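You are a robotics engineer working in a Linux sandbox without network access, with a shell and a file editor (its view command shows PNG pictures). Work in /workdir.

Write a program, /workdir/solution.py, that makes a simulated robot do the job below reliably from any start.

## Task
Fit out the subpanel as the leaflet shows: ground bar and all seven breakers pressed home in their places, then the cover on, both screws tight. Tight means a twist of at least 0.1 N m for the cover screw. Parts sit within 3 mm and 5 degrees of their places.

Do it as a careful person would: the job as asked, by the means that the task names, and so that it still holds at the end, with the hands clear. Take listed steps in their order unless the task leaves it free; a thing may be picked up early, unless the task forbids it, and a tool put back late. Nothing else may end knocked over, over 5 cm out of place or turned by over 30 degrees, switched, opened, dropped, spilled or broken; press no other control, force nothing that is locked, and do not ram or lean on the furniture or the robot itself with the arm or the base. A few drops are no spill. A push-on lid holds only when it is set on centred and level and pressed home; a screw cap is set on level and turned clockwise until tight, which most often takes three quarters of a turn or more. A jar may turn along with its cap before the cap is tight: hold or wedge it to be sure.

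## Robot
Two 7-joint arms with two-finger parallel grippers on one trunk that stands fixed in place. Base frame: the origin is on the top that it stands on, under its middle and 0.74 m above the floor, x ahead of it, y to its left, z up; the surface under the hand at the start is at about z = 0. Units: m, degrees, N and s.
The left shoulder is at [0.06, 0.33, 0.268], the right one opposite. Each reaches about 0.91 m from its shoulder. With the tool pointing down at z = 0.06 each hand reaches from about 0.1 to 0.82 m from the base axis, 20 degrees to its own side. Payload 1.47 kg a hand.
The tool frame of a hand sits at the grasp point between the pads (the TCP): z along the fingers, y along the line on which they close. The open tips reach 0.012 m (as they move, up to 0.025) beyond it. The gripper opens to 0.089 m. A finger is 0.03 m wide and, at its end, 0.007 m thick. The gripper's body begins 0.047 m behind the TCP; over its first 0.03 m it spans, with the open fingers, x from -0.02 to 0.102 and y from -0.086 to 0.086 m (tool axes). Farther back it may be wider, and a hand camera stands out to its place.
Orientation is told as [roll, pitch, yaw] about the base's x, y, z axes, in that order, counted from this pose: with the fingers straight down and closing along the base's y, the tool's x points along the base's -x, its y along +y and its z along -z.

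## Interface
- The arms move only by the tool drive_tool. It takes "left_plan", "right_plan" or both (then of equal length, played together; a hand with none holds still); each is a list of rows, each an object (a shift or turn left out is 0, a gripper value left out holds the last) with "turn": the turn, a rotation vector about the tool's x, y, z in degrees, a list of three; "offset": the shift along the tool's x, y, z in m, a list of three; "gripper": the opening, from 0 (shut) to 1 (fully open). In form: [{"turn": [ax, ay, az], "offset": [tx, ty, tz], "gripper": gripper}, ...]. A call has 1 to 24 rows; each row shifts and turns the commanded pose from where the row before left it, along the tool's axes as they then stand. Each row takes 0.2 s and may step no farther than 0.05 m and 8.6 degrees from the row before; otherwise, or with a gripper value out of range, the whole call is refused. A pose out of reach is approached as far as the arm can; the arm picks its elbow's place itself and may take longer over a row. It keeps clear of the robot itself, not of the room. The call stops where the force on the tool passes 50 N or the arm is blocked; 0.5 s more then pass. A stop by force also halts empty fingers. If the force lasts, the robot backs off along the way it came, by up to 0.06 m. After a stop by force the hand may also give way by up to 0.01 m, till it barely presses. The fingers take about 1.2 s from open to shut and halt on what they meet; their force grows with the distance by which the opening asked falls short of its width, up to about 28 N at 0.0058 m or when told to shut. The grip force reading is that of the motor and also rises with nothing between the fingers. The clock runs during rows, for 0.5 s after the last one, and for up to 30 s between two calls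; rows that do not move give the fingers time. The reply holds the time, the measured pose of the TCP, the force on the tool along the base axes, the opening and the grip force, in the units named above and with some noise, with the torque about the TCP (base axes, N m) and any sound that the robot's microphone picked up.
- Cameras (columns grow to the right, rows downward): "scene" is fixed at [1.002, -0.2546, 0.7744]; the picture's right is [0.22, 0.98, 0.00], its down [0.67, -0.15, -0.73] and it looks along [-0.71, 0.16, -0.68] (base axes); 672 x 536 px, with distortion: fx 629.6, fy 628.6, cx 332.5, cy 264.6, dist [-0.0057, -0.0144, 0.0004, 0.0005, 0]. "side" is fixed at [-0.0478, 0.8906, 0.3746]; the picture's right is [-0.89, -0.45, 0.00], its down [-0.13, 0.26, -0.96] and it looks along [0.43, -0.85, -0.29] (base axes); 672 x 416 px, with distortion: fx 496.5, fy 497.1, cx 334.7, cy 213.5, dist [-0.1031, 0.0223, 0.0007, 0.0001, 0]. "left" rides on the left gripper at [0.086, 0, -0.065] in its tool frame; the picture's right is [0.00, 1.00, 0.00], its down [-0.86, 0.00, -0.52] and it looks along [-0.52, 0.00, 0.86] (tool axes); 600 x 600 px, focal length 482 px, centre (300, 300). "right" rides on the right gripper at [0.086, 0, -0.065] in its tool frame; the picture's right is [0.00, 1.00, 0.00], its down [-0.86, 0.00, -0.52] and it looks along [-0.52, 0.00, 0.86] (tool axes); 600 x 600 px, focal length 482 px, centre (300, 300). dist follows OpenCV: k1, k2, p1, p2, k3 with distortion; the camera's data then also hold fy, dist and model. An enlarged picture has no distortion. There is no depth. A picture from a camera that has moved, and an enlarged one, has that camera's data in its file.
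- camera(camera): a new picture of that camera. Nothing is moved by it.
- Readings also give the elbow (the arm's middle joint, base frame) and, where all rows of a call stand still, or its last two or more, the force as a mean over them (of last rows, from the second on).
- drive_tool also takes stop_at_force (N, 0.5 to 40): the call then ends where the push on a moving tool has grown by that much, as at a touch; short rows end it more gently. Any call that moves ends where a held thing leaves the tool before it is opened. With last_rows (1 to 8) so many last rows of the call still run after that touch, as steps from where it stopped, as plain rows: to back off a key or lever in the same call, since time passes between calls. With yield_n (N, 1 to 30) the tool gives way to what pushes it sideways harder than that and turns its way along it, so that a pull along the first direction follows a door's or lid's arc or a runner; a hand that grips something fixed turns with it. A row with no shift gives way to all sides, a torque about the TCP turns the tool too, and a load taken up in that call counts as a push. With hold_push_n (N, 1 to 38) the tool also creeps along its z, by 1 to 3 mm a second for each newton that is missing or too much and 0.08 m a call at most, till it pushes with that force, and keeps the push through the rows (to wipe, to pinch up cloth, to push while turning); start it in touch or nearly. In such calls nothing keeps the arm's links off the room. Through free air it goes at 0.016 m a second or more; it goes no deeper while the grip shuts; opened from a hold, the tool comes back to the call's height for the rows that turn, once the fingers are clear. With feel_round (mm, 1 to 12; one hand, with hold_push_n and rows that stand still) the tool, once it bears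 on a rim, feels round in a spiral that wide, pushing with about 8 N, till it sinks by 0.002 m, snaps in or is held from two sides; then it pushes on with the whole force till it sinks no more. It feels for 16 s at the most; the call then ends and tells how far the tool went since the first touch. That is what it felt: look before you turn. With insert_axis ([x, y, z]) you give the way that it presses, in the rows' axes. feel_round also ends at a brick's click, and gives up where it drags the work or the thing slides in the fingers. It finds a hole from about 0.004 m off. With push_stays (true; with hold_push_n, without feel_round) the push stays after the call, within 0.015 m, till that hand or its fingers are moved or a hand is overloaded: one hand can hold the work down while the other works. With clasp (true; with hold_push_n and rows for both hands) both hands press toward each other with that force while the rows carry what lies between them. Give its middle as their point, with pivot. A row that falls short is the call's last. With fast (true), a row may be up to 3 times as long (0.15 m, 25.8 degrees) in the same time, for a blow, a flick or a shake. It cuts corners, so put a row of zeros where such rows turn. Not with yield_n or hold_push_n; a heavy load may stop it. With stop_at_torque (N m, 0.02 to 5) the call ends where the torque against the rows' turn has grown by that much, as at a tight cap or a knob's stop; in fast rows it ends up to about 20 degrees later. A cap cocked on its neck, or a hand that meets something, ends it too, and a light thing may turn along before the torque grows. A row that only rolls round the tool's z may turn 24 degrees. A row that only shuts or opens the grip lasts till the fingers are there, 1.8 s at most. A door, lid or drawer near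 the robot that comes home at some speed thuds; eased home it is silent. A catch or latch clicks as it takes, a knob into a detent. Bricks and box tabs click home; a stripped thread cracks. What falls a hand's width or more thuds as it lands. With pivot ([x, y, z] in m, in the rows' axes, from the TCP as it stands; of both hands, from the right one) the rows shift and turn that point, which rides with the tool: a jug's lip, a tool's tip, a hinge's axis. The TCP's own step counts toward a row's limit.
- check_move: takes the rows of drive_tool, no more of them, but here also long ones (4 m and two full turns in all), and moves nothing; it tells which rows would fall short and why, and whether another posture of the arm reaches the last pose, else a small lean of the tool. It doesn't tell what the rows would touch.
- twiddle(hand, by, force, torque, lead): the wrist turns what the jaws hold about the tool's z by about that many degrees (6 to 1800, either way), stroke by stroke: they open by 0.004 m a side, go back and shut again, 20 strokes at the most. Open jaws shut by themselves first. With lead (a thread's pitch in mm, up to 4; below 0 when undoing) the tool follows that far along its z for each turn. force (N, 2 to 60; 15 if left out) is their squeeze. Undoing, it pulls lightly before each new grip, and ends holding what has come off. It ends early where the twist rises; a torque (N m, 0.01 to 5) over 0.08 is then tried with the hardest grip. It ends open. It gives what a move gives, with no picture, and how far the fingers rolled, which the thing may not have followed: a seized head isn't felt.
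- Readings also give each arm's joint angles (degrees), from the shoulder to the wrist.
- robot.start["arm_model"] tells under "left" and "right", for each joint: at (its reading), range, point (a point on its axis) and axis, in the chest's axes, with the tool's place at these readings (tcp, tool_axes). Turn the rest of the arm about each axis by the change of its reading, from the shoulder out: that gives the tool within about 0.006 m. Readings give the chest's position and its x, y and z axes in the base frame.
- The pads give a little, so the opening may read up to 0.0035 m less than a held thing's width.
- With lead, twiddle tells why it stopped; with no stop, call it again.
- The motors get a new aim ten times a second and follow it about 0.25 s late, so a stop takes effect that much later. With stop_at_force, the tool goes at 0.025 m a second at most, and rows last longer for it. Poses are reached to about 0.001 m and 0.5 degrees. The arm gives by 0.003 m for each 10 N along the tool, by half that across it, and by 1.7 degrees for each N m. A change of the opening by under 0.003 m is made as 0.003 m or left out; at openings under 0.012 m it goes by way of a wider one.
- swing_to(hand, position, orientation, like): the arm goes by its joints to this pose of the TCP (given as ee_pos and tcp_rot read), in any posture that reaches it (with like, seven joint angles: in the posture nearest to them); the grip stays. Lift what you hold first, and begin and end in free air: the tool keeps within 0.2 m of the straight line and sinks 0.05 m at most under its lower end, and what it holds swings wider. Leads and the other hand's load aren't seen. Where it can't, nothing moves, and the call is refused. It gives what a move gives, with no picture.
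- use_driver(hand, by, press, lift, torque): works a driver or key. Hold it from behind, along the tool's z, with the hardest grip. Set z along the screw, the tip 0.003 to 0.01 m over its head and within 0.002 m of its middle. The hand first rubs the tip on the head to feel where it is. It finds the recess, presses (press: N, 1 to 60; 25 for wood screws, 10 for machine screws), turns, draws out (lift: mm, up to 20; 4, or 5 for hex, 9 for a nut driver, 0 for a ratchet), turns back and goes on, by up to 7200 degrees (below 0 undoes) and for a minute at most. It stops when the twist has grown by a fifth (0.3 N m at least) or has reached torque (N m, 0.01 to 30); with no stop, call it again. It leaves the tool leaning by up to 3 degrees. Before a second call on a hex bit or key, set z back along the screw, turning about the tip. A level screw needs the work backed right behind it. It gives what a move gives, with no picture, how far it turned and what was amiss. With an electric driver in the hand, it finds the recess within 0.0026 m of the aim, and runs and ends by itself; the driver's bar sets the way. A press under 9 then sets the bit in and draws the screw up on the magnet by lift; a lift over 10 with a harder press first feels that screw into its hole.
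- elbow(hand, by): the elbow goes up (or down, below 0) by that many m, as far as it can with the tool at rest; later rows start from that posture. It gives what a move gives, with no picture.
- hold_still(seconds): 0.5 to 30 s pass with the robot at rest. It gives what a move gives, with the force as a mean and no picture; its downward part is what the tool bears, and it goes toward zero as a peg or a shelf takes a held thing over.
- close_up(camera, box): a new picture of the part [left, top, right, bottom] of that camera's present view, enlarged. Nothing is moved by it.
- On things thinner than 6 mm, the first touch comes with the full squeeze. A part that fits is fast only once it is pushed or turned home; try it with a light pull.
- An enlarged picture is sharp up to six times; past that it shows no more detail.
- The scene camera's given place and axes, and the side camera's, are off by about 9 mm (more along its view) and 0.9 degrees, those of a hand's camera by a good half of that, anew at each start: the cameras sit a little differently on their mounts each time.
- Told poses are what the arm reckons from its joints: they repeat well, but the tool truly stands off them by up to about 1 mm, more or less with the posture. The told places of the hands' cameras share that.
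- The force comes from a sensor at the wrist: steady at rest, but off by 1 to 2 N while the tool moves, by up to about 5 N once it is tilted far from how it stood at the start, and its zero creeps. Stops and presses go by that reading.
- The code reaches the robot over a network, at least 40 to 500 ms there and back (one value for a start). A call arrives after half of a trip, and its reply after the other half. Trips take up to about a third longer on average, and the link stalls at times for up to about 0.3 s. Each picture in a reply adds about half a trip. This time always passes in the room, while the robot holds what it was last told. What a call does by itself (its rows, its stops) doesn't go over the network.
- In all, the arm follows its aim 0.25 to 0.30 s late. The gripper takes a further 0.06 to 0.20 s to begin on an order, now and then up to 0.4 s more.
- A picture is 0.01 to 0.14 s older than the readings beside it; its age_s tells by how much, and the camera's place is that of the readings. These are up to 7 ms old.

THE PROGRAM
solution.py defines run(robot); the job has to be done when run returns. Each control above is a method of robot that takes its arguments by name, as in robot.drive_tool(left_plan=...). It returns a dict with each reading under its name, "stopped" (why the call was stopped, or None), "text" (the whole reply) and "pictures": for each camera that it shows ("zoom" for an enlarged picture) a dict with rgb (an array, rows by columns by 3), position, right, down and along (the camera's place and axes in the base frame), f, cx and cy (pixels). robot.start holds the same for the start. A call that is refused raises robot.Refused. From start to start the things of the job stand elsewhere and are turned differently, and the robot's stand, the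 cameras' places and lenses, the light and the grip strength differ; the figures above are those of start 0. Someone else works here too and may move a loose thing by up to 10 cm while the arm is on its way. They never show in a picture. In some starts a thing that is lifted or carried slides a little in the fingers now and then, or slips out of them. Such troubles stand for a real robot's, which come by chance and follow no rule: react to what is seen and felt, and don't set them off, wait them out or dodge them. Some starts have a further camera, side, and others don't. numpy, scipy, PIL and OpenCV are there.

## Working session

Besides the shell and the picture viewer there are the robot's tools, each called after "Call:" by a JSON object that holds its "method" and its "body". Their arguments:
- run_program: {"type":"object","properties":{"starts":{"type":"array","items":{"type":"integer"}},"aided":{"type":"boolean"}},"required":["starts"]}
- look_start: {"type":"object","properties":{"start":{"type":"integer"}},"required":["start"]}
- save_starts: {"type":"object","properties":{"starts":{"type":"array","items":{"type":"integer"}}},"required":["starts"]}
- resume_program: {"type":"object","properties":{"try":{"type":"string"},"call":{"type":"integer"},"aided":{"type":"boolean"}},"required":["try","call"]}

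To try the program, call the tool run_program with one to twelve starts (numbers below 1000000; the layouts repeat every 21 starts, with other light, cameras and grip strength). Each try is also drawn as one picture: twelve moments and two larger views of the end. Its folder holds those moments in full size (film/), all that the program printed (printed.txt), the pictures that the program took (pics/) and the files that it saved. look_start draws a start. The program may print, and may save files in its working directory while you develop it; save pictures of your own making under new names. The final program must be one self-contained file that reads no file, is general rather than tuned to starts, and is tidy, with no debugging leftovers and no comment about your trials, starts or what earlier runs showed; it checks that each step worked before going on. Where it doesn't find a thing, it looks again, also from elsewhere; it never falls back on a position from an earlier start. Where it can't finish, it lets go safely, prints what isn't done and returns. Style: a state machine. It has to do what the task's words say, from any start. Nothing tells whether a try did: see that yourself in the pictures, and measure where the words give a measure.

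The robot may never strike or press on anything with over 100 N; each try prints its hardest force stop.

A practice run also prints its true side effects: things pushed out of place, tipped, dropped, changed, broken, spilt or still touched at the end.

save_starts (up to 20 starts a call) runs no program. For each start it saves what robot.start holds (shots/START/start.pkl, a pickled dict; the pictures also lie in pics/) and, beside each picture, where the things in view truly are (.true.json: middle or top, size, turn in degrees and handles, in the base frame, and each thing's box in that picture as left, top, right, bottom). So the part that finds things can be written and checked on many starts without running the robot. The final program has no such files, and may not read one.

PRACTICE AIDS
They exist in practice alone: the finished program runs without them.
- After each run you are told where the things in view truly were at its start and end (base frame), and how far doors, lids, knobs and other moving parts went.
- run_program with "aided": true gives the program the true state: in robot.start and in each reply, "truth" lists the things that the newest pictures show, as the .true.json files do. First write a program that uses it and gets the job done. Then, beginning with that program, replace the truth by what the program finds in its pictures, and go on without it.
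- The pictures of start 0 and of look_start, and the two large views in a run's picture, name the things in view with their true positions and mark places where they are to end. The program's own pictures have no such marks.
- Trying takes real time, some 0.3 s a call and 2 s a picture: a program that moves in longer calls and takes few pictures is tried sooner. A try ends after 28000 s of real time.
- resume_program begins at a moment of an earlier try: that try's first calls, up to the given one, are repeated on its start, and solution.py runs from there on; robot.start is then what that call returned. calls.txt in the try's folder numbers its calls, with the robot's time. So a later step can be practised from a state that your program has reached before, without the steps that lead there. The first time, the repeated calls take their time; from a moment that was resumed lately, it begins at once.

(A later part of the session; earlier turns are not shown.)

```bash
cd /workdir/dev; cat src/10_geometry.py src/20_shapes.py src/30_arm.py
```

```text
import functools
import itertools
from typing import NamedTuple

import cv2
import numpy as np
from scipy.sparse.csgraph import dijkstra
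from scipy.spatial.transform import Rotation

MM = 1e-3


# ------------------------------------------------------------------------------------------------
# Poses and boxes. A pose is a 4 x 4 matrix; most helpers also take stacks of them.
# ------------------------------------------------------------------------------------------------

def pose(rotation=None, position=(0, 0, 0)):
    T = np.eye(4)
    if rotation is not None:
        T[:3, :3] = rotation
    T[:3, 3] = position
    return T


def shift(x=0.0, y=0.0, z=0.0):
    return pose(None, (x, y, z))


def turn(axis, degrees):
    return pose(Rotation.from_euler(axis, degrees, degrees=True).as_matrix())


def nudge(step):
    """The pose of a small step: three shifts, then a rotation vector in radians."""
    return pose(Rotation.from_rotvec(step[3:]).as_matrix(), step[:3])


def inverse(T):
    return np.linalg.inv(T)


def apply(T, points):
    return np.asarray(points) @ T[:3, :3].T + T[:3, 3]


def raised(T, height):
    return shift(z=height) @ T


def heading(vector):
    return float(np.degrees(np.arctan2(vector[1], vector[0])))


def angle_between(A, B):
    cosine = (np.trace(A[:3, :3].T @ B[:3, :3]) - 1) / 2
    return float(np.degrees(np.arccos(np.clip(cosine, -1, 1))))


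def distance(A, B):
    return float(np.linalg.norm(A[:3, 3] - B[:3, 3]))


def tilt_of(T):
    """Degrees between a pose's z axis and the vertical."""
    return float(np.degrees(np.arccos(np.clip(T[2, 2], -1, 1))))


def between(A, B, share):
    spin = Rotation.from_matrix(A[:3, :3].T @ B[:3, :3]).as_rotvec()
    return pose(A[:3, :3] @ Rotation.from_rotvec(spin * share).as_matrix(),
                A[:3, 3] + share * (B[:3, 3] - A[:3, 3]))


DOWN = np.diag([-1.0, 1.0, -1.0, 1.0])     # the tool pointing down at zero roll, pitch and yaw
CORNERS = np.array(list(itertools.product((0, 1), repeat=3)))


def box_mm(x0, x1, y0, y1, z0, z1):
    return np.array([[x0, y0, z0], [x1, y1, z1]], float) * MM


def corners_of(boxes):
    """The eight corners of each box, given as [low, high]."""
    boxes = np.asarray(boxes)
    return boxes[..., :1, :] + CORNERS * (boxes[..., 1:, :] - boxes[..., :1, :])


class Solids:
    """A set of boxes, each standing at its own pose."""

    def __init__(self, items=()):
        items = [(T, box) for T, boxes in items for box in boxes]
        self.axes = np.array([T[:3, :3] for T, _ in items]).reshape(-1, 3, 3)
        self.centre = np.array([apply(T, box.mean(0)) for T, box in items]).reshape(-1, 3)
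        self.half = np.array([(box[1] - box[0]) / 2 for _, box in items]).reshape(-1, 3)

    def gap_to_points(self, points):
        """Distance from each point to the nearest box."""
        if not len(self.half):
            return np.full(points.shape[:-1], np.inf)
        flat = points.reshape(-1, 3)
        local = flat @ self.axes - np.einsum("mi,mij->mj", self.centre, self.axes)[:, None]
        outside = np.maximum(np.abs(local) - self.half[:, None], 0)
        return np.sqrt((outside ** 2).sum(-1).min(0)).reshape(points.shape[:-1])

    def gap_to_boxes(self, poses, boxes, enough=0.04):
        """Least gap, by separating axes, between these solids and `boxes` at each of `poses`."""
        gaps = np.full((len(poses), len(boxes)), enough)
        if not len(self.half):
            return gaps
        half = (boxes[:, 1] - boxes[:, 0]) / 2
        centre = np.einsum("nij,kj->nki", poses[:, :3, :3], boxes.mean(1)) + poses[:, None, :3, 3]
        local = centre.reshape(-1, 3) @ self.axes - np.einsum("mi,mij->mj", self.centre, self.axes)[:, None]
        rough = np.linalg.norm(np.maximum(np.abs(local) - self.half[:, None], 0), axis=-1)
        m, n, k = np.nonzero(rough.reshape(-1, *gaps.shape) < np.linalg.norm(half, axis=1) + enough)
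        if not len(m):
            return gaps
        t = local.reshape(len(self.half), *gaps.shape, 3)[m, n, k]
        R = self.axes[m].transpose(0, 2, 1) @ poses[n, :3, :3]
        size, a, b = np.abs(R), self.half[m], half[k]
        best = np.maximum((np.abs(t) - a - np.einsum("pij,pj->pi", size, b)).max(1),
                          (np.abs(np.einsum("pi,pij->pj", t, R)) - b - np.einsum("pi,pij->pj", a, size)).max(1))
        for i, j in itertools.product(range(3), repeat=2):
            i1, i2, j1, j2 = (i + 1) % 3, (i + 2) % 3, (j + 1) % 3, (j + 2) % 3
            apart = (np.abs(t[:, i2] * R[:, i1, j] - t[:, i1] * R[:, i2, j])
                     - a[:, i1] * size[:, i2, j] - a[:, i2] * size[:, i1, j]
                     - b[:, j1] * size[:, i, j2] - b[:, j2] * size[:, i, j1])
            length = np.hypot(R[:, i1, j], R[:, i2, j])
            best = np.maximum(best, np.where(length > 0.05, apart / np.maximum(length, 0.05), -1.0))
        np.minimum.at(gaps, (n, k), best)
        return gaps

    def hide(self, points, eye, slack=0.0003):
        """Which of the points a box hides from the eye."""
        if not len(self.half):
            return np.zeros(len(points), bool)
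        offset = np.einsum("mi,mij->mj", self.centre, self.axes)[:, None]
        start = points @ self.axes - offset
        ray = (eye - points) @ self.axes
        ray[np.abs(ray) < 1e-9] = 1e-9
        half = np.maximum(self.half[:, None] - slack, 1e-5)
        a, b = (-half - start) / ray, (half - start) / ray
        enter, leave = np.minimum(a, b).max(-1), np.maximum(a, b).min(-1)
        return ((enter < leave) & (leave > 0) & (enter < 1)).any(0)


# ------------------------------------------------------------------------------------------------
# The shapes of the parts and of the hand. Each part's frame is that of the panel once it is fitted:
# x towards the slot numbers, y towards slot 1, z up from the part's underside.
# ------------------------------------------------------------------------------------------------

def line_marks(a, b, spacing, bright=(0, 0, 0)):
    """Rows of [point, direction, way to the brighter side] along a straight edge."""
    a, b = np.asarray(a, float), np.asarray(b, float)
    length = np.linalg.norm(b - a)
    count = max(2, int(length / spacing))
    points = a + ((np.arange(count) + 1) / (count + 1))[:, None] * (b - a)
    return np.hstack([points, np.tile(np.r_[(b - a) / length, bright], (count, 1))])


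def rectangle_marks(x0, x1, y0, y1, z, spacing, inside=0):
    """A level rectangle (mm) whose inside is brighter (1), darker (-1) or either (0)."""
    corner = np.array([(x0, y0, z), (x1, y0, z), (x1, y1, z), (x0, y1, z)]) * MM
    inward = np.array([(0, 1, 0), (-1, 0, 0), (0, -1, 0), (1, 0, 0)])
    return np.vstack([line_marks(corner[i], corner[(i + 1) % 4], spacing * MM, inside * inward[i])
                      for i in range(4)])


def circle_marks(x, y, z, radius, count, inside=0):
    angle = np.arange(count) * 2 * np.pi / count
    outward = np.c_[np.cos(angle), np.sin(angle), 0 * angle]
    return np.hstack([(np.array([x, y, z]) + radius * outward) * MM,
                      np.cross((0, 0, 1), outward), -inside * outward])


def box_marks(box, spacing):
    corner = corners_of(box)
    return np.vstack([line_marks(corner[i], corner[j], spacing * MM)
                      for i, j in itertools.combinations(range(8), 2) if i ^ j in (1, 2, 4)])


UPWARD = {"+z": np.eye(4), "-z": turn("x", 180), "+y": turn("x", 90), "-y": turn("x", -90),
          "+x": turn("y", -90), "-x": turn("y", 90)}


class Shape:
    """The boxes that a thing fills, and the edges by which it is located."""

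    twin = None         # a turn that leaves the outline as it is, but not the way round

    def __init__(self, boxes, marks=([],)):
        self.boxes = np.array(boxes)
        self.marks = np.vstack(marks)
        self.bounds = np.array([self.boxes[:, 0].min(0), self.boxes[:, 1].max(0)])
        self.middle = self.bounds.mean(0)

    def marks_from(self, eye):
        """The marks to use when the shape is seen from `eye`, given in its own frame."""
        return self.marks

    def hint(self, shot, T, others):
        """How much the picture speaks for this pose rather than for its twin."""
        return 0.0

    def resting(self, up, x=0.0, y=0.0, yaw=0.0):
        """The pose with the named axis ("+z", "-y", ...) upward and the middle above (x, y)."""
        tipped = UPWARD[up] @ shift(*-self.middle)
        return shift(x, y, -apply(tipped, corners_of(self.bounds))[:, 2].min()) @ turn("z", yaw) @ tipped


class ScrewShape(Shape):
    """A shank and a head, both round, so its marks are its outline as seen."""

    PARTS = ((2.8 * MM, 0.3 * MM, 20 * MM), (5.4 * MM, 20 * MM, 23.6 * MM))     # radius, from z, to z

    def __init__(self):
        super().__init__([box_mm(-2.4, 2.4, -2.4, 2.4, 0, 20), box_mm(-4.6, 4.6, -4.6, 4.6, 20.3, 23.3)])

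    def marks_from(self, eye):
        side = np.cross((0, 0, 1), eye)
        side /= np.linalg.norm(side)
        marks = []
        for radius, low, high in self.PARTS:
            for way in (side, -side):
                marks.append(line_marks(radius * way + (0, 0, low), radius * way + (0, 0, high), 0.8 * MM))
            for z, outward in ((low, -1), (high, 1)):
                ring = circle_marks(0, 0, z / MM, radius / MM - 0.2, 32)
                marks.append(ring[(ring[:, :2] @ eye[:2] < 0) == (outward * (eye[2] - z) > 0)])
        return np.vstack(marks)

    def resting(self, up, x=0.0, y=0.0, yaw=0.0):
        """Lying on the edge of its head and on its tip, with the head towards `yaw`."""
        return shift(x, y, 4.25 * MM) @ turn("z", yaw) @ turn("y", 81.3) @ shift(*-self.middle)


class BarShape(Shape):
    """Its faces mirror the bench when seen at a slant, so only the one that faces the eye is used."""

    twin = shift(z=0.016) @ turn("y", 180)

    def __init__(self):
        box = box_mm(-6, 6, -55, 55, 0, 16)
        super().__init__([box], [box_marks(box, 3)])

    def marks_from(self, eye):
        offset = eye - self.middle
        axis = np.argmax(np.abs(offset) * (1.0, 0.3, 1.0))
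        level = self.bounds[int(offset[axis] > 0), axis]
        return self.marks[np.abs(self.marks[:, axis] - level) < 1e-6]

    def hint(self, shot, T, others):
        """The brass heads on its top are warmer than the gaps between them."""
        def heads(T):
            probes = apply(T, [(0, k * 6.55 * MM, 17 * MM) for k in range(-7, 8)])
            warmth = np.where(shot.sees(probes, Solids([(T, self.boxes), *others])), -shot.at(shot.cool, probes), np.nan)
            return np.nansum(np.clip(warmth[2:-1:2] - (warmth[1:-2:2] + warmth[3::2]) / 2, -0.3, 0.3))
        return heads(T) - heads(T @ self.twin)


class BreakerShape(Shape):
    """A dark body, a coloured cap, a toggle to one side and a white dot on the shoulder below it."""

    twin = turn("z", 180)

    def __init__(self, poles):
        half, toggle = np.array([12.3, 6.0]) + 14.0 * (poles - 1)
        boxes = [box_mm(-37, 37, -half, half, 0, 45), box_mm(-20, 20, -half, half, 45, 59.8),
                 box_mm(-11.8, -4.2, -toggle, toggle, 59.8, 69.7)]
        self.dots = np.array([(-29, 28 * pole - 14 * (poles - 1), 45) for pole in range(poles)]) * MM
        super().__init__(boxes, [box_marks(box, spacing) for box, spacing in zip(boxes, (4, 3, 3))]
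                         + [circle_marks(*dot / MM, 1.7, 6, 1) for dot in self.dots])

    def hint(self, shot, T, others):
        """The toggle hides the colour of what is behind it, and the dot is bright."""
        blockers = Solids([(T, self.boxes[:2]), *others])
        toggle = corners_of(self.boxes[2] + [[2 * MM], [-2 * MM]])
        total = 0.0
        for probes, measure in ((toggle, lambda c: -np.ptp(c, axis=1) / 2), (self.dots, lambda c: c.mean(1) / 6)):
            here, mirrored = apply(T, probes), apply(T @ self.twin, probes)
            seen = shot.sees(here, blockers) & shot.sees(mirrored, blockers)
            total += np.mean(seen * (measure(shot.at(shot.soft, here)) - measure(shot.at(shot.soft, mirrored))))
        return total


SLOT_PITCH = 0.028
RIM_HEIGHT = 0.058
BOSSES = ((-0.0685, 0.1245), (0.0685, -0.1245))


def panel_shape():
    walls = [box_mm(-82, -79, -135, 135, 0, 58), box_mm(79, 82, -135, 135, 0, 58),
             box_mm(-82, 82, -135, -132, 0, 58), box_mm(-82, 82, 132, 135, 0, 58)]
    inner = [box_mm(-70, -54, -60, 60, 0, 30), box_mm(-40, -38, -113, 113, 0, 26),
             box_mm(38, 40, -113, 113, 0, 26), box_mm(-79, 79, -132, 132, 0, 3),
             box_mm(-11, 11, -158, 158, 0, 6)]
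    marks = [rectangle_marks(-82, 82, -135, 135, 58, 8), rectangle_marks(-79, 79, -132, 132, 58, 8, -1)]
    for x, y in np.array(BOSSES) / MM:
        inner.append(box_mm(x - 6, x + 6, y - 6, y + 6, 0, 58))
        marks += [circle_marks(x, y, 58, 7.9, 12, 1), circle_marks(x, y, 58, 2.1, 8, -1)]
    marks += [circle_marks(-62, y, 38, 2.1, 8, 1) for y in (-40, 40)]
    marks += [rectangle_marks(47.3, 60.0, y - 6.15, y + 6.15, 3.5, 5, 1) for y in np.arange(-98, 99, 28)]
    return Shape(walls + inner, marks)


def cover_shape():
    plate = [box_mm(-86, -21.7, -139, 139, 0, 2), box_mm(21.7, 86, -139, 139, 0, 2),
             box_mm(-22, 22, -139, -112.5, 0, 2), box_mm(-22, 22, 112.5, 139, 0, 2)]
    knob = box_mm(38.4, 51.4, -27.3, 27.3, 2, 21)
    marks = [rectangle_marks(-86, 86, -139, 139, 2, 8), rectangle_marks(-21.7, 21.7, -112.5, 112.5, 2, 8),
             rectangle_marks(-57, -28.8, -112.3, 112.3, 2, 8, 1), box_marks(knob, 5)]
    marks += [rectangle_marks(x - 4.1, x + 4.1, y - 4.1, y + 4.1, 2, 3) for x, y in np.array(BOSSES) / MM]
    return Shape(plate + [knob], marks)


class LeafletShape(Shape):
    """A leaning board on a foot. Its frame lies in its lower edge, z up the face and x into it."""

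    def __init__(self):
        super().__init__([box_mm(0, 4, -210, 210, 0, 304), box_mm(0, 60, -210, 210, 0, 290)])

    def resting(self, up, x=0.0, y=0.0, yaw=0.0):
        return shift(x, y) @ turn("z", yaw) @ turn("y", 29.8)


SHAPES = {
    "panel": panel_shape(),
    "leaflet": LeafletShape(),
    "block": Shape([box_mm(-45, 45, -16, 16, 0, 14)]),
    "cover": cover_shape(),
    "screw": ScrewShape(),
    "bar": BarShape(),
    "red": BreakerShape(2),
    "yellow": BreakerShape(1),
    "blue": BreakerShape(1),
    "green": BreakerShape(1),
}

OPEN = 0.0889
CAMERA_MOUNT = pose(np.array([[0, 1, 0], [-0.8567, 0, -0.5158], [-0.5158, 0, 0.8567]]).T, (0.086, 0, -0.065))
CAMERA_LEAN = 31.05      # degrees between the camera's axis and the tool's


def tip_reach(opening):
    """How far the finger tips reach beyond the TCP: the fingers swing on 55 mm links."""
    return float(np.sqrt(0.055 ** 2 - (opening / 2 - 0.009) ** 2) - 0.0299)


def finger_boxes(opening):
    w, tip = opening / 2 / MM, tip_reach(opening) / MM
    right = [box_mm(-15.5, 15.5, w, w + 7, tip - 20, tip), box_mm(-15.5, 15.5, w, w + 12, tip - 42, tip - 20),
             box_mm(-16, 16, w, w + 24, tip - 52, tip - 42), box_mm(-18, 18, 10, max(w + 42, 58), -100, tip - 52)]
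    return np.array(right + [box[::-1] * (0, -1, 0) + box * (1, 0, 1) for box in right])


HAND_BODY = np.array([box_mm(-26, 26, -48, 48, -77, -47), box_mm(-38, 38, -52, 52, -155, -77),
                      box_mm(-56, -20, -20, 20, -118, -70), box_mm(68, 104, -17, 17, -92, -52),
                      box_mm(30, 75, -6, 6, -128, -80), box_mm(-46, 46, -56, 56, -215, -155)])


def hand_boxes(opening):
    return np.vstack([finger_boxes(opening), HAND_BODY])


# ------------------------------------------------------------------------------------------------
# Arm kinematics, for many postures at once. Joint angles are in radians.
# ------------------------------------------------------------------------------------------------

def skew(v):
    return np.array([[0, -v[2], v[1]], [v[2], 0, -v[0]], [-v[1], v[0], 0]])


class Arm:
    def __init__(self, name, start):
        model = start["arm_model"][name]
        chest = pose(np.array(start["chest axes"], float).T, start["chest position"])
        self.name = name
        self.reference = np.radians(model["at"])
        self.limits = np.radians(model["range"])
        self.points = apply(chest, model["point"])
        self.axes = np.array(model["axis"]) @ chest[:3, :3].T
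        self.axes /= np.linalg.norm(self.axes, axis=1, keepdims=True)
        self.skews = np.array([skew(axis) for axis in self.axes])
        self.tool = chest @ pose(Rotation.from_matrix(np.array(model["tool_axes"]).T).as_matrix(), model["tcp"])
        self.shoulder = self.points[0]
        self.handed = np.sign(self.axes[0, 2])
        self.ball_link, self.ball_centre, self.ball_radius = self._balls()

    def _balls(self):
        """Balls that enclose the links from the shoulder to the flange."""
        shoulder, _, upper, elbow, wrist, _, flange = self.points
        forearm = wrist + self.axes[4] * ((elbow - wrist) @ self.axes[4])
        knuckle = flange + self.axes[6] * ((wrist - flange) @ self.axes[6])
        balls = [(1, shoulder + share * (upper - shoulder), 0.075) for share in (0.0, 0.35, 0.7)]
        balls += [(2, elbow, 0.095)]
        balls += [(3, forearm + share * (wrist - forearm), 0.062) for share in (0.1, 0.33, 0.56, 0.78)]
        balls += [(4, wrist, 0.07), (5, knuckle, 0.058), (5, (knuckle + flange) / 2, 0.052)]
        return tuple(np.array(column) for column in zip(*balls))

    def _links(self, q):
        """Rotation and shift of each link from the reference posture."""
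        change = q - self.reference
        R, p = np.broadcast_to(np.eye(3), (len(q), 3, 3)), np.zeros((len(q), 3))
        rotations, shifts = [], []
        for K, point, angle in zip(self.skews, self.points, change.T):
            own = np.eye(3) + np.sin(angle)[:, None, None] * K + (1 - np.cos(angle))[:, None, None] * (K @ K)
            turned = R @ own
            R, p = turned, p + R @ point - turned @ point
            rotations.append(R)
            shifts.append(p)
        return np.stack(rotations, 1), np.stack(shifts, 1)

    def _tool_of(self, R, p):
        T = np.tile(np.eye(4), (len(R), 1, 1))
        T[:, :3, :3] = R[:, 6] @ self.tool[:3, :3]
        T[:, :3, 3] = R[:, 6] @ self.tool[:3, 3] + p[:, 6]
        return T

    def layout(self, q):
        """The tool's poses and the centres of the arm's balls."""
        R, p = self._links(q)
        balls = np.einsum("nkij,kj->nki", R[:, self.ball_link], self.ball_centre) + p[:, self.ball_link]
        return self._tool_of(R, p), balls

    def solve(self, targets, q, rounds=25):
        """Damped least squares from the postures q. Gives the postures and which of them got there."""
        low, high = self.limits.T
        for step in range(rounds + 1):
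            R, p = self._links(q)
            T = self._tool_of(R, p)
            twist = Rotation.from_matrix(targets[:, :3, :3] @ T[:, :3, :3].transpose(0, 2, 1)).as_rotvec()
            error = np.hstack([targets[:, :3, 3] - T[:, :3, 3], 0.25 * twist])
            size = np.linalg.norm(error, axis=1)
            if step == rounds or size.max() < 1e-4:
                return q, size < 5e-4
            axes = np.einsum("nkij,kj->nki", R, self.axes)
            points = np.einsum("nkij,kj->nki", R, self.points) + p
            J = np.concatenate([np.cross(axes, T[:, None, :3, 3] - points), 0.25 * axes], axis=2)
            damping = (1e-5 + 0.05 * size ** 2)[:, None, None] * np.eye(6)
            move = (J @ np.linalg.solve(J.transpose(0, 2, 1) @ J + damping, error[..., None]))[..., 0]
            move *= np.minimum(1, 0.5 / np.maximum(np.abs(move).max(1, keepdims=True), 1e-9))
            q = q + move
            q[:, ::2] = (q[:, ::2] + np.pi) % (2 * np.pi) - np.pi
            q[:, 1::2] = np.clip(q[:, 1::2], low[1::2], high[1::2])

    def seeds(self, targets, swivel, flipped=False):
        """Elbow-up postures that nearly reach the targets, with the upper arm rolled by `swivel`."""
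        upper, fore = 0.2977, 0.3512
        wrist = targets[:, :3, 3] - 0.247 * targets[:, :3, 2] - self.shoulder
        out = np.maximum(np.hypot(wrist[:, 0], wrist[:, 1]) + 0.06 * targets[:, 2, 2], 0.05)
        span = np.clip(np.hypot(out, wrist[:, 2]), 0.12, 0.63)
        bend = np.arccos((upper ** 2 + fore ** 2 - span ** 2) / (2 * upper * fore))
        lift = np.arccos((upper ** 2 + span ** 2 - fore ** 2) / (2 * upper * span))
        q = np.zeros((len(targets), 7))
        q[:, 0] = np.arctan2(wrist[:, 1], wrist[:, 0]) - swivel
        q[:, 1] = np.pi / 2 - np.arctan2(wrist[:, 2], out) - lift - 0.177
        q[:, 2] = swivel
        q[:, 3] = np.pi + 0.4 - bend
        forearm = (Rotation.from_euler("ZYZ", q[:, :3]) * Rotation.from_rotvec(q[:, 3:4] * (0, 1, 0))).as_matrix()
        rest = forearm.transpose(0, 2, 1) @ targets[:, :3, :3] * (-1, -1, 1)
        q[:, 4] = np.arctan2(rest[:, 1, 2], rest[:, 0, 2])
        q[:, 5] = np.arccos(np.clip(rest[:, 2, 2], -1, 1))
        q[:, 6] = np.arctan2(rest[:, 2, 1], -rest[:, 2, 0])
        if flipped:
            q[:, 4:] = q[:, 4:] * (1, -1, 1) + (np.pi, 0, np.pi)
        q[:, ::2] = (q[:, ::2] * self.handed + np.pi) % (2 * np.pi) - np.pi
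        return q

    def strain(self, q):
        """How awkward postures are: twisted, near a limit or near a singularity. Infinite if unusable."""
        room = np.degrees(np.minimum(q - self.limits[:, 0], self.limits[:, 1] - q)).min(1)
        back, elbow, wrist = np.degrees([-q[:, 1], q[:, 3], np.abs(q[:, 5])])
        cost = (0.25 * q[:, 2] ** 2 + 0.2 * q[:, 4] ** 2 + 0.03 * q[:, 6] ** 2 + 0.5 * (q[:, 5] < 0)
                + (np.maximum(25 - room, 0) / 15) ** 2 + (np.maximum(60 - elbow, 0) / 20) ** 2
                + (np.maximum(25 - wrist, 0) / 15) ** 2 + (np.maximum(back - 50, 0) / 10) ** 2)
        return np.where((room > 6) & (elbow > 33) & (wrist > 8), cost, np.inf)
```

```bash
cd /workdir/dev; cat src/40_shot.py src/41_thing.py src/42_search.py
```

```text
# ------------------------------------------------------------------------------------------------
# Pictures, and the fitting of known shapes to their edges
# ------------------------------------------------------------------------------------------------

def blurred(image, sigma):
    return cv2.GaussianBlur(image, (0, 0), sigma)


class Shot:
    """One picture of a hand camera, with the pose of the hand that took it."""

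    def __init__(self, picture, hand, tcp, opening, arms=()):
        told = Rotation.from_matrix(np.array([picture["right"], picture["down"], picture["along"]]).T)
        self.hand = hand
        self.tool = pose(told.as_matrix() @ CAMERA_MOUNT[:3, :3].T, tcp)
        self.rgb = np.asarray(picture["rgb"])
        self.focal = float(picture["f"])
        self.centre = np.array([picture["cx"], picture["cy"]], float)
        self.size = np.array(self.rgb.shape[1::-1])
        margin = np.array([[-1.5 * MM], [1.5 * MM]])
        self.robot = Solids([(self.tool, finger_boxes(opening)[[0, 1, 2, 4, 5, 6]] + margin), *arms])

    def soft(self):
        return blurred(np.sqrt(self.rgb.astype(np.float32) + 4), 0.8)

    def level(self):
        return np.log(blurred(self.rgb.astype(np.float32), 1.0) + 10)

    @property
    def bright(self):
        return self.level[..., 1].copy()

    def cool(self):
        """Blue over red: high on grey things and low on wood, in light and in shade alike."""
        return self.level[..., 2] - self.level[..., 0]

    def inky(self):
        """High on dark plastic. Shade makes wood darker but also warmer, which cancels here."""
        return 2 * self.cool - self.bright

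    @property
    def camera(self):
        return self.tool @ self.hand.mount

    def project(self, points):
        camera = self.camera
        local = (np.asarray(points) - camera[:3, 3]) @ camera[:3, :3]
        return local[..., :2] / np.maximum(local[..., 2:], 1e-3) * self.focal + self.centre

    def rays(self, pixels):
        flat = (np.asarray(pixels, float) - self.centre) / self.focal
        return np.concatenate([flat, np.ones_like(flat[..., :1])], -1) @ self.camera[:3, :3].T

    def on_level(self, pixels, height):
        """Where the rays through these pixels meet the level plane at this height."""
        eye, rays = self.camera[:3, 3], self.rays(pixels)
        return eye + rays * ((height - eye[2]) / np.minimum(rays[..., 2:], -0.02))

    def at(self, image, points):
        """The values of one of this picture's images at points in space."""
        return sample(image, self.project(points)[None])[0]

    def inside(self, pixels, border=0.0):
        return ((pixels > border) & (pixels < self.size - border)).all(-1)

    def sees(self, points, blockers=None, border=4.0):
        eye = self.camera[:3, 3]
        seen = self.inside(self.project(points), border) & ~self.robot.hide(points, eye)
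        return seen if blockers is None else seen & ~blockers.hide(points, eye)


def sample(image, pixels):
    """Bilinear samples of an image at an array of pixel positions (rows by columns by 2)."""
    grid = (pixels - 0.5).astype(np.float32)
    return cv2.remap(image, grid[..., 0], grid[..., 1], cv2.INTER_LINEAR, borderMode=cv2.BORDER_REPLICATE)


class Edges:
    """The picture edges found near the visible marks of a shape at pose T.

    For each mark: `point` in the base frame, `miss` in pixels, and `slope`, by which the miss
    shrinks when the point moves.
    """

    def __init__(self, shot, shape, T, radius, blockers):
        marks = shape.marks_from(apply(inverse(T), shot.camera[:3, 3]))
        points = apply(T, marks[:, :3])
        seen = shot.sees(points, blockers, radius + 2)
        points, marks = points[seen], marks[seen]
        self.visible = len(points)
        self.point, self.slope, self.miss = np.zeros((0, 3)), np.zeros((0, 3)), np.zeros(0)
        if not self.visible:
            return
        pixel = shot.project(points)
        moves = np.stack([(shot.project(points + 1e-5 * axis) - pixel) / 1e-5 for axis in np.eye(3)], -1)
        along = np.einsum("nij,nj->ni", moves, marks[:, 3:6] @ T[:3, :3].T)
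        along /= np.maximum(np.linalg.norm(along, axis=1, keepdims=True), 1e-9)
        across = along[:, ::-1] * (-1, 1)
        slope = np.einsum("ni,nij->nj", across, moves)
        sign = np.sign(np.einsum("ni,ni->n", slope, marks[:, 6:9] @ T[:3, :3].T))

        steps = np.arange(-radius - 1.0, radius + 1.01, 0.5)
        line = pixel[:, None] + steps[None, :, None] * across[:, None]
        profile = sum(sample(shot.soft, line + side * along[:, None]) for side in (-2, -1, 0, 1, 2)) / 5
        change = profile[:, 2:] - profile[:, :-2]
        strength = np.linalg.norm(change, axis=2) * (sign[:, None] * change.sum(2) >= 0)
        left, middle, right = strength[:, :-2], strength[:, 1:-1], strength[:, 2:]
        steps = steps[2:-2]
        peaks = np.where((middle >= left) & (middle > right) & (middle > 0.22), np.sqrt(middle), 0)
        best = (peaks * np.exp(-0.4 * (steps / radius) ** 2)).argmax(1)
        rows = np.arange(len(best))
        found = peaks[rows, best] > 0
        a, b, c = left[rows, best], middle[rows, best], right[rows, best]
        miss = steps[best] + 0.25 * (a - c) / np.minimum(a - 2 * b + c, -1e-6)
        self.point, self.slope, self.miss = points[found], slope[found], miss[found]

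    def rows(self, frame):
        """How each miss shrinks under a small step (shift, turn) of the shape in this frame."""
        slope = self.slope @ frame[:3, :3]
        return np.hstack([slope, np.cross(apply(inverse(frame), self.point), slope)])


def robust_step(rows, miss, so_far, sigma, scale):
    """The step that best explains the misses, given a prior of `sigma` on the whole step."""
    step, weight = np.zeros(len(sigma)), np.ones(len(miss))
    for width in (3.0, 2.0, 1.4, 1.0, 1.0):
        weight = 1 / (1 + ((miss - rows @ step) / (width * scale)) ** 2) ** 2
        weight /= max(scale, 1.0) ** 2
        normal = rows.T @ (rows * weight[:, None]) + np.diag(1 / sigma ** 2)
        step = np.linalg.solve(normal, rows.T @ (weight * miss) - so_far / sigma ** 2)
    return step


def spread(x, y, z, roll, pitch, yaw):
    """A prior on a step, from mm and degrees."""
    return np.r_[np.array([x, y, z]) * MM, np.radians([roll, pitch, yaw])]


LYING = spread(20, 20, 0.05, 0.02, 0.02, 20)


def fit(shape, T, shots, sigma=LYING, frame=None, radii=(9, 6, 4, 2.5, 2), others=()):
    """Refine a pose by the edges. Gives the pose and the share of visible marks that lie on an edge."""
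    frame = shift(*apply(T, shape.middle)) if frame is None else frame
    so_far, share = np.zeros(6), 0.0
    for radius in radii:
        blockers = Solids([(T, shape.boxes), *others])
        edges = [Edges(shot, shape, T, radius, blockers) for shot in shots]
        miss = np.concatenate([e.miss for e in edges])
        if len(miss) < 8:
            return T, 0.0
        rows = np.vstack([e.rows(frame) for e in edges])
        step = robust_step(rows, miss, so_far, sigma, max(radius / 3, 0.7))
        so_far += step
        T = frame @ nudge(step) @ inverse(frame) @ T
        share = np.sum(np.abs(miss - rows @ step) < 1.2) / sum(e.visible for e in edges)
    return T, float(share)


def calibrate(hand, panel, shots, others=()):
    """Find how the hand's camera truly sits, and where the panel stands, from several views of it."""
    shape = SHAPES["panel"]
    sigma = np.r_[spread(20, 20, 0.3, 0.05, 0.05, 10), spread(6, 6, 6, 1, 1, 1),
                  np.tile(spread(0.1, 0.1, 0.1, 0.01, 0.01, 0.01), len(shots))]
    so_far, share = np.zeros(len(sigma)), 0.0
    # Each view is first fitted freely, so that its edges are matched whatever the mount's error.
    loose = spread(8, 8, 8, 1, 1, 2)
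    seen = [fit(shape, panel, [shot], loose, radii=(16, 12, 8, 5, 3, 2), others=others) for shot in shots]
    seen = [inverse(shot.camera) @ T for shot, (T, _) in zip(shots, seen)]
    for _ in range(3):
        blocks, misses, visible = [], [], 0
        for k, shot in enumerate(shots):
            T = shot.camera @ seen[k]
            edges = Edges(shot, shape, T, 2, Solids([(T, shape.boxes), *others]))
            own = 12 + 6 * k
            expected = shot.camera @ inverse(nudge(so_far[own:own + 6])) @ inverse(shot.camera) @ panel
            moved = apply(expected @ inverse(T), edges.point) - edges.point
            block = np.zeros((len(edges.miss), len(sigma)))
            block[:, :6] = edges.rows(panel)
            block[:, 6:12] = block[:, own:own + 6] = -edges.rows(shot.camera)
            blocks.append(block)
            misses.append(edges.miss - np.einsum("ni,ni->n", edges.slope, moved))
            visible += edges.visible
        rows, miss = np.vstack(blocks), np.concatenate(misses)
        step = robust_step(rows, miss, so_far, sigma, max(np.median(np.abs(miss)), 0.7))
        so_far += step
        panel, hand.mount = panel @ nudge(step[:6]), hand.mount @ nudge(step[6:12])
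        share = np.sum(np.abs(miss - rows @ step) < 1.2) / max(visible, 1)
    return panel, float(share)


class Thing:
    """Something on the bench or in a hand, at pose T."""

    def __init__(self, kind, T):
        self.kind, self.shape, self.T = kind, SHAPES[kind], T
        self.trust = 0.0        # how much the pictures so far speak for its way round

    @property
    def middle(self):
        return apply(self.T, self.shape.middle)

    @property
    def solid(self):
        return self.T, self.shape.boxes

    def settle(self, shots, others):
        """Weigh what these pictures say of its way round. Gives the turn that this made, if any."""
        trust = self.trust + sum(self.shape.hint(shot, self.T, others) for shot in shots)
        self.trust = min(abs(trust), 1.0)
        change = self.shape.twin if trust < 0 else np.eye(4)
        self.T = self.T @ change
        return change


# ------------------------------------------------------------------------------------------------
# Searching pictures for things
# ------------------------------------------------------------------------------------------------

class TopView:
    """A level grid over an area ([low, high] in x and y), onto which pictures are laid."""

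    def __init__(self, area, height, cell):
        self.origin, self.cell = np.r_[area[0], height], cell
        self.size = tuple(np.round((np.asarray(area[1]) - area[0]) / cell).astype(int).tolist())

    def points(self, columns, rows):
        return self.origin + self.cell * np.stack([columns, rows, 0 * rows], -1)

    def lay(self, shot, image, blockers):
        """The image on the grid, and where on it no blocker is in front or behind."""
        camera = shot.camera
        lens = np.array([[shot.focal, 0, shot.centre[0] - 0.5], [0, shot.focal, shot.centre[1] - 0.5], [0, 0, 1]])
        grid = np.array([(self.cell, 0, 0), (0, self.cell, 0), self.origin - camera[:3, 3]]).T
        image = blurred(image, 0.4 * self.cell * shot.focal / max(camera[2, 3] - self.origin[2], 0.1))
        laid = cv2.warpPerspective(image, lens @ camera[:3, :3].T @ grid, self.size,
                                   flags=cv2.INTER_LINEAR | cv2.WARP_INVERSE_MAP, borderMode=cv2.BORDER_REPLICATE)
        stride = max(4 * MM / self.cell, 1.0)
        probes = self.points(*np.meshgrid(*(np.linspace(0, n - 1, int(n / stride)) for n in self.size)))
        pixels = shot.project(probes)
        seen = shot.inside(pixels, 4)
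        seen[seen] = shot.sees(shot.on_level(pixels[seen], 0.5 * MM), blockers)
        return laid, cv2.resize(seen.astype(np.float32), self.size) > 0.9


def screw_outline():
    """Its ends count most, as they tell a screw from a piece of a screwdriver's shaft."""
    corner = np.array([(-12, -2.5), (8, -2.5), (7.7, -5.2), (12, -5.2), (12, 5.2), (7.7, 5.2), (8, 2.5), (-12, 2.5)])
    corner = np.c_[corner, np.full(8, 5.5)] * MM
    spacings = np.array([2, 1, 2, 1.2, 2, 1, 2, 0.6]) * MM
    return np.vstack([line_marks(a, b, spacing, np.cross((0, 0, 1), b - a) / np.linalg.norm(b - a))
                      for a, b, spacing in zip(corner, np.roll(corner, -1, 0), spacings)])


class Outline(NamedTuple):
    """How a kind of thing is told from above."""
    marks: np.ndarray       # its level edges, with the way to the side where `feature` is higher
    cell: float
    yaws: range
    least: float            # the score from which a match counts
    lies: tuple = ()        # (axis upward, added yaw) of the poses that are then fitted and compared
    feature: str = "cool"


OUTLINES = {
    "panel": Outline(rectangle_marks(-82, 82, -135, 135, 58, 10, 1), 5 * MM, range(0, 180, 3), 0.45,
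                     (("+z", 0), ("+z", 180))),
    "cover": Outline(np.vstack([rectangle_marks(-86, 86, -139, 139, 2, 10, 1),
                                rectangle_marks(-21.7, 21.7, -112.5, 112.5, 2, 10, -1)]), 5 * MM, range(0, 180, 3), 0.45,
                     (("+z", 0), ("+z", 180))),
    "bar": Outline(rectangle_marks(-7, 7, -55, 55, 13, 4, 1), 2.5 * MM, range(0, 180, 4), 0.65, (("+z", 0), ("+x", 0))),
    "screw": Outline(screw_outline(), 1.2 * MM, range(0, 360, 10), 0.6),
    "leaflet": Outline(line_marks((0, -0.21, 0), (0, 0.21, 0), 8 * MM, (1, 0, 0)), 5 * MM, range(-30, 31), 0.75),
    "block": Outline(np.vstack([rectangle_marks(-45, 45, -16, 16, 14, 5, 1), circle_marks(-22, 0, 14, 3.5, 12, -1),
                                circle_marks(22, 0, 14, 3.5, 12, -1)]), 2 * MM, range(0, 180, 5), 0.55, (), "bright"),
}


def match_outline(outline, shots, area, blockers, count):
    """The best places, as (score, x, y, yaw), where the pictures show this outline."""
    marks, cell = outline.marks, outline.cell
    reach = int(np.linalg.norm(marks[:, :2], axis=1).max() / cell) + 2
    view = TopView(area + [[-reach * cell], [reach * cell]], marks[0, 2], cell)
    total, views = 0, 0
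    for shot in shots:
        laid, seen = view.lay(shot, getattr(shot, outline.feature), blockers)
        slope = np.dstack(np.gradient(blurred(laid, 0.7))[::-1])
        total += seen[..., None] * slope / np.sqrt((slope ** 2).sum(-1, keepdims=True) + 0.03 ** 2)
        views += seen[..., None]
    field = (total / np.maximum(views, 1)).astype(np.float32)
    best, best_yaw = -1.0, 0
    for yaw in outline.yaws:
        spin = turn("z", yaw)[:2, :2].T
        columns, rows = np.round(marks[:, :2] @ spin / cell).astype(int).T + reach
        kernel = np.zeros((2 * reach + 1, 2 * reach + 1, 2), np.float32)
        np.add.at(kernel, (rows, columns), marks[:, 6:8] @ spin / len(marks))
        score = cv2.matchTemplate(field, kernel, cv2.TM_CCORR)
        best, best_yaw = np.maximum(score, best), np.where(score > best, yaw, best_yaw)
    found = []
    while len(found) < count and best.max() > outline.least:
        row, column = np.unravel_index(best.argmax(), best.shape)
        x, y, _ = view.points(column + reach, row + reach)
        found.append((float(best[row, column]), x, y, float(best_yaw[row, column])))
        cv2.circle(best, (int(column), int(row)), reach, -1.0, -1)
    return found


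def ramp(value, width):
    return np.clip(value / width, -1, 1)


def breaker_evidence(shot, colour):
    """For each pixel, from -1 to 1: is it a breaker's dark body, and is it a cap of this colour?"""
    red, green, blue = np.moveaxis(shot.level, -1, 0)
    tests = {"red": (red - green - 0.55, 0.5 - green + blue), "yellow": (2 * green - red - blue - 0.45, red - green + 0.1),
             "blue": (blue - red - 0.38, blue - green - 0.12), "green": (green - red - 0.22, green - blue - 0.1)}
    cap = ramp(np.minimum(*tests[colour]), 0.1)
    body = ramp(shot.inky - np.percentile(shot.inky[::4, ::4], 25) - 0.75, 0.35)
    return np.dstack([np.minimum(body, -cap), cap])


def silhouette(shape, T, shot, view, origin, size):
    """Where a breaker's dark parts and its cap would show on a patch of the grid."""
    mask = np.zeros((size, size, 2), np.float32)
    corners = shot.on_level(shot.project(apply(T, corners_of(shape.boxes))), view.origin[2])
    corners = np.round(16 * ((corners - view.origin)[..., :2] / view.cell - origin)).astype(np.int32)
    eye_height = (shot.camera[:3, 3] - T[:3, 3]) @ T[:3, 2]
    for k in np.argsort(-np.abs(np.clip(eye_height, *shape.boxes[:, :, 2].T) - eye_height)):
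        cv2.fillConvexPoly(mask, cv2.convexHull(corners[k]), (0, 1) if k == 1 else (1, 0), shift=4)
    return mask


def agreement(colour, T, shots, blockers):
    """From -1 to 1: how well the pictures' colours bear out a breaker at this pose."""
    shape = SHAPES[colour]
    middle = apply(T, shape.middle)
    view = TopView(middle[:2] + [[-0.07], [0.07]], middle[2], 1 * MM)
    total, area = np.zeros(2), np.zeros(2)
    for shot in shots:
        laid, seen = view.lay(shot, breaker_evidence(shot, colour), blockers)
        mask = silhouette(shape, T, shot, view, 0, len(laid)) * seen[..., None]
        total += (mask * laid).sum((0, 1))
        area += mask.sum((0, 1))
    return total / np.maximum(area, 300)


def rough_breakers(colour, cap, shot, blockers, count=3):
    """The resting poses that best explain the colours round a cap seen at this place."""
    shape, size, slack = SHAPES[colour], 72, 6
    view = TopView(cap[:2] + [[-0.084], [0.084]], cap[2], 2 * MM)
    laid, seen = view.lay(shot, breaker_evidence(shot, colour), blockers)
    laid = laid * seen[..., None] * np.float32((1, 3))
    found = []
    for up, yaws in (("-y", 360), ("+z", 180), ("+x", 360)):
        lies = []
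        for yaw in range(0, yaws, 10):
            T = shape.resting(up, yaw=yaw)
            centre = apply(T, shape.boxes[1].mean(0))
            T = shift(*shot.on_level(shot.project(cap), centre[2]) - centre) @ T
            scores = cv2.matchTemplate(laid, silhouette(shape, T, shot, view, slack, size), cv2.TM_CCORR)
            _, score, _, place = cv2.minMaxLoc(scores)
            lies.append((score, shift(*(np.array(place) - slack) * view.cell) @ T))
        found += [lie for k, lie in enumerate(lies) if lie[0] >= max(lies[k - 1][0], lies[(k + 1) % len(lies)][0])]
    return [T for _, T in sorted(found, key=lambda lie: -lie[0])[:count]]


def find_breakers(colour, shots, area, others):
    """The poses of the breakers of this colour that rest in the area."""
    shape, blockers = SHAPES[colour], Solids(others)
    view = TopView(area, 0.025, 2 * MM)
    caps = []
    for shot in shots:
        laid, seen = view.lay(shot, breaker_evidence(shot, colour)[..., 1], blockers)
        _, _, stats, centres = cv2.connectedComponentsWithStats(np.uint8(seen & (laid > 0)))
        caps += [(view.points(*centre), shot) for cells, centre in zip(stats[1:, 4], centres[1:]) if 60 < cells < 1500]
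    found = []
    for cap, shot in sorted(caps, key=lambda c: np.linalg.norm(c[1].project(c[0]) - c[1].size / 2)):
        if Solids([(T, shape.boxes) for T in found]).hide(shot.on_level(shot.project(cap[None]), 0), shot.camera[:3, 3])[0]:
            continue
        witnesses = [s for s in shots if s.sees(cap[None], blockers)[0]]
        fits = [fit(shape, T, witnesses, others=others, radii=(6, 4, 3, 2)) for T in rough_breakers(colour, cap, shot, blockers)]
        T, share = max(fits, key=lambda result: result[1])
        colours = agreement(colour, T, witnesses, blockers)
        if share + colours.min() / 2 > 0.62:
            found.append(T)
    return found


def search(kind, shots, area, others, count=1):
    """The things of this kind that the pictures show in the area, the clearest first."""
    shape, outline = SHAPES[kind], OUTLINES.get(kind)
    if outline is None:
        poses = find_breakers(kind, shots, area, others)
    else:
        poses = []
        for _, x, y, yaw in match_outline(outline, shots, area, Solids(others), count + 2 * bool(outline.lies)):
            fits = [fit(shape, shape.resting(up, x, y, yaw + more), shots, others=others) for up, more in outline.lies]
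            T, share = max(fits, key=lambda result: result[1], default=(shape.resting("+z", x, y, yaw), 1.0))
            if share > outline.least:
                poses.append(T)
    things = [Thing(kind, T) for T in poses[:count]]
    for thing in things:
        thing.settle(shots, others)
    return things


def clutter_near(place, shot, known):
    """Boxes round whatever the picture shows near this place that is neither bench nor a known thing."""
    view = TopView(place[:2] + [[-0.11], [0.11]], 1 * MM, 2 * MM)
    laid, seen = view.lay(shot, np.dstack([shot.inky, shot.level[..., 0] - shot.bright, shot.bright]), Solids(known))
    seen = cv2.erode(np.uint8(seen), np.ones((5, 5)))
    if not seen.any():
        return []
    inky, redness, bright = np.moveaxis(laid - np.median(laid[seen > 0], axis=0), -1, 0)
    foreign = seen * np.uint8((inky > 0.6) | ((redness > 0.35) & (bright > -0.8)))
    _, labels, stats, _ = cv2.connectedComponentsWithStats(foreign)
    foreign *= stats[labels, 4] > 18
    thick = cv2.morphologyEx(foreign, cv2.MORPH_OPEN, np.ones((7, 7)))
    boxes = []
    for mask, height in ((foreign - thick, 0.013), (thick, 0.033)):
        for row, cells in enumerate(np.maximum(mask[0::2], mask[1::2])):
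            for first, last in np.flatnonzero(np.diff(np.r_[0, cells, 0])).reshape(-1, 2):
                corners = view.points(np.array([first, last]) - 0.5, 2 * row + np.array([-0.5, 1.5]))
                boxes.append(np.c_[corners[:, :2], (0, height)])
    return boxes
```

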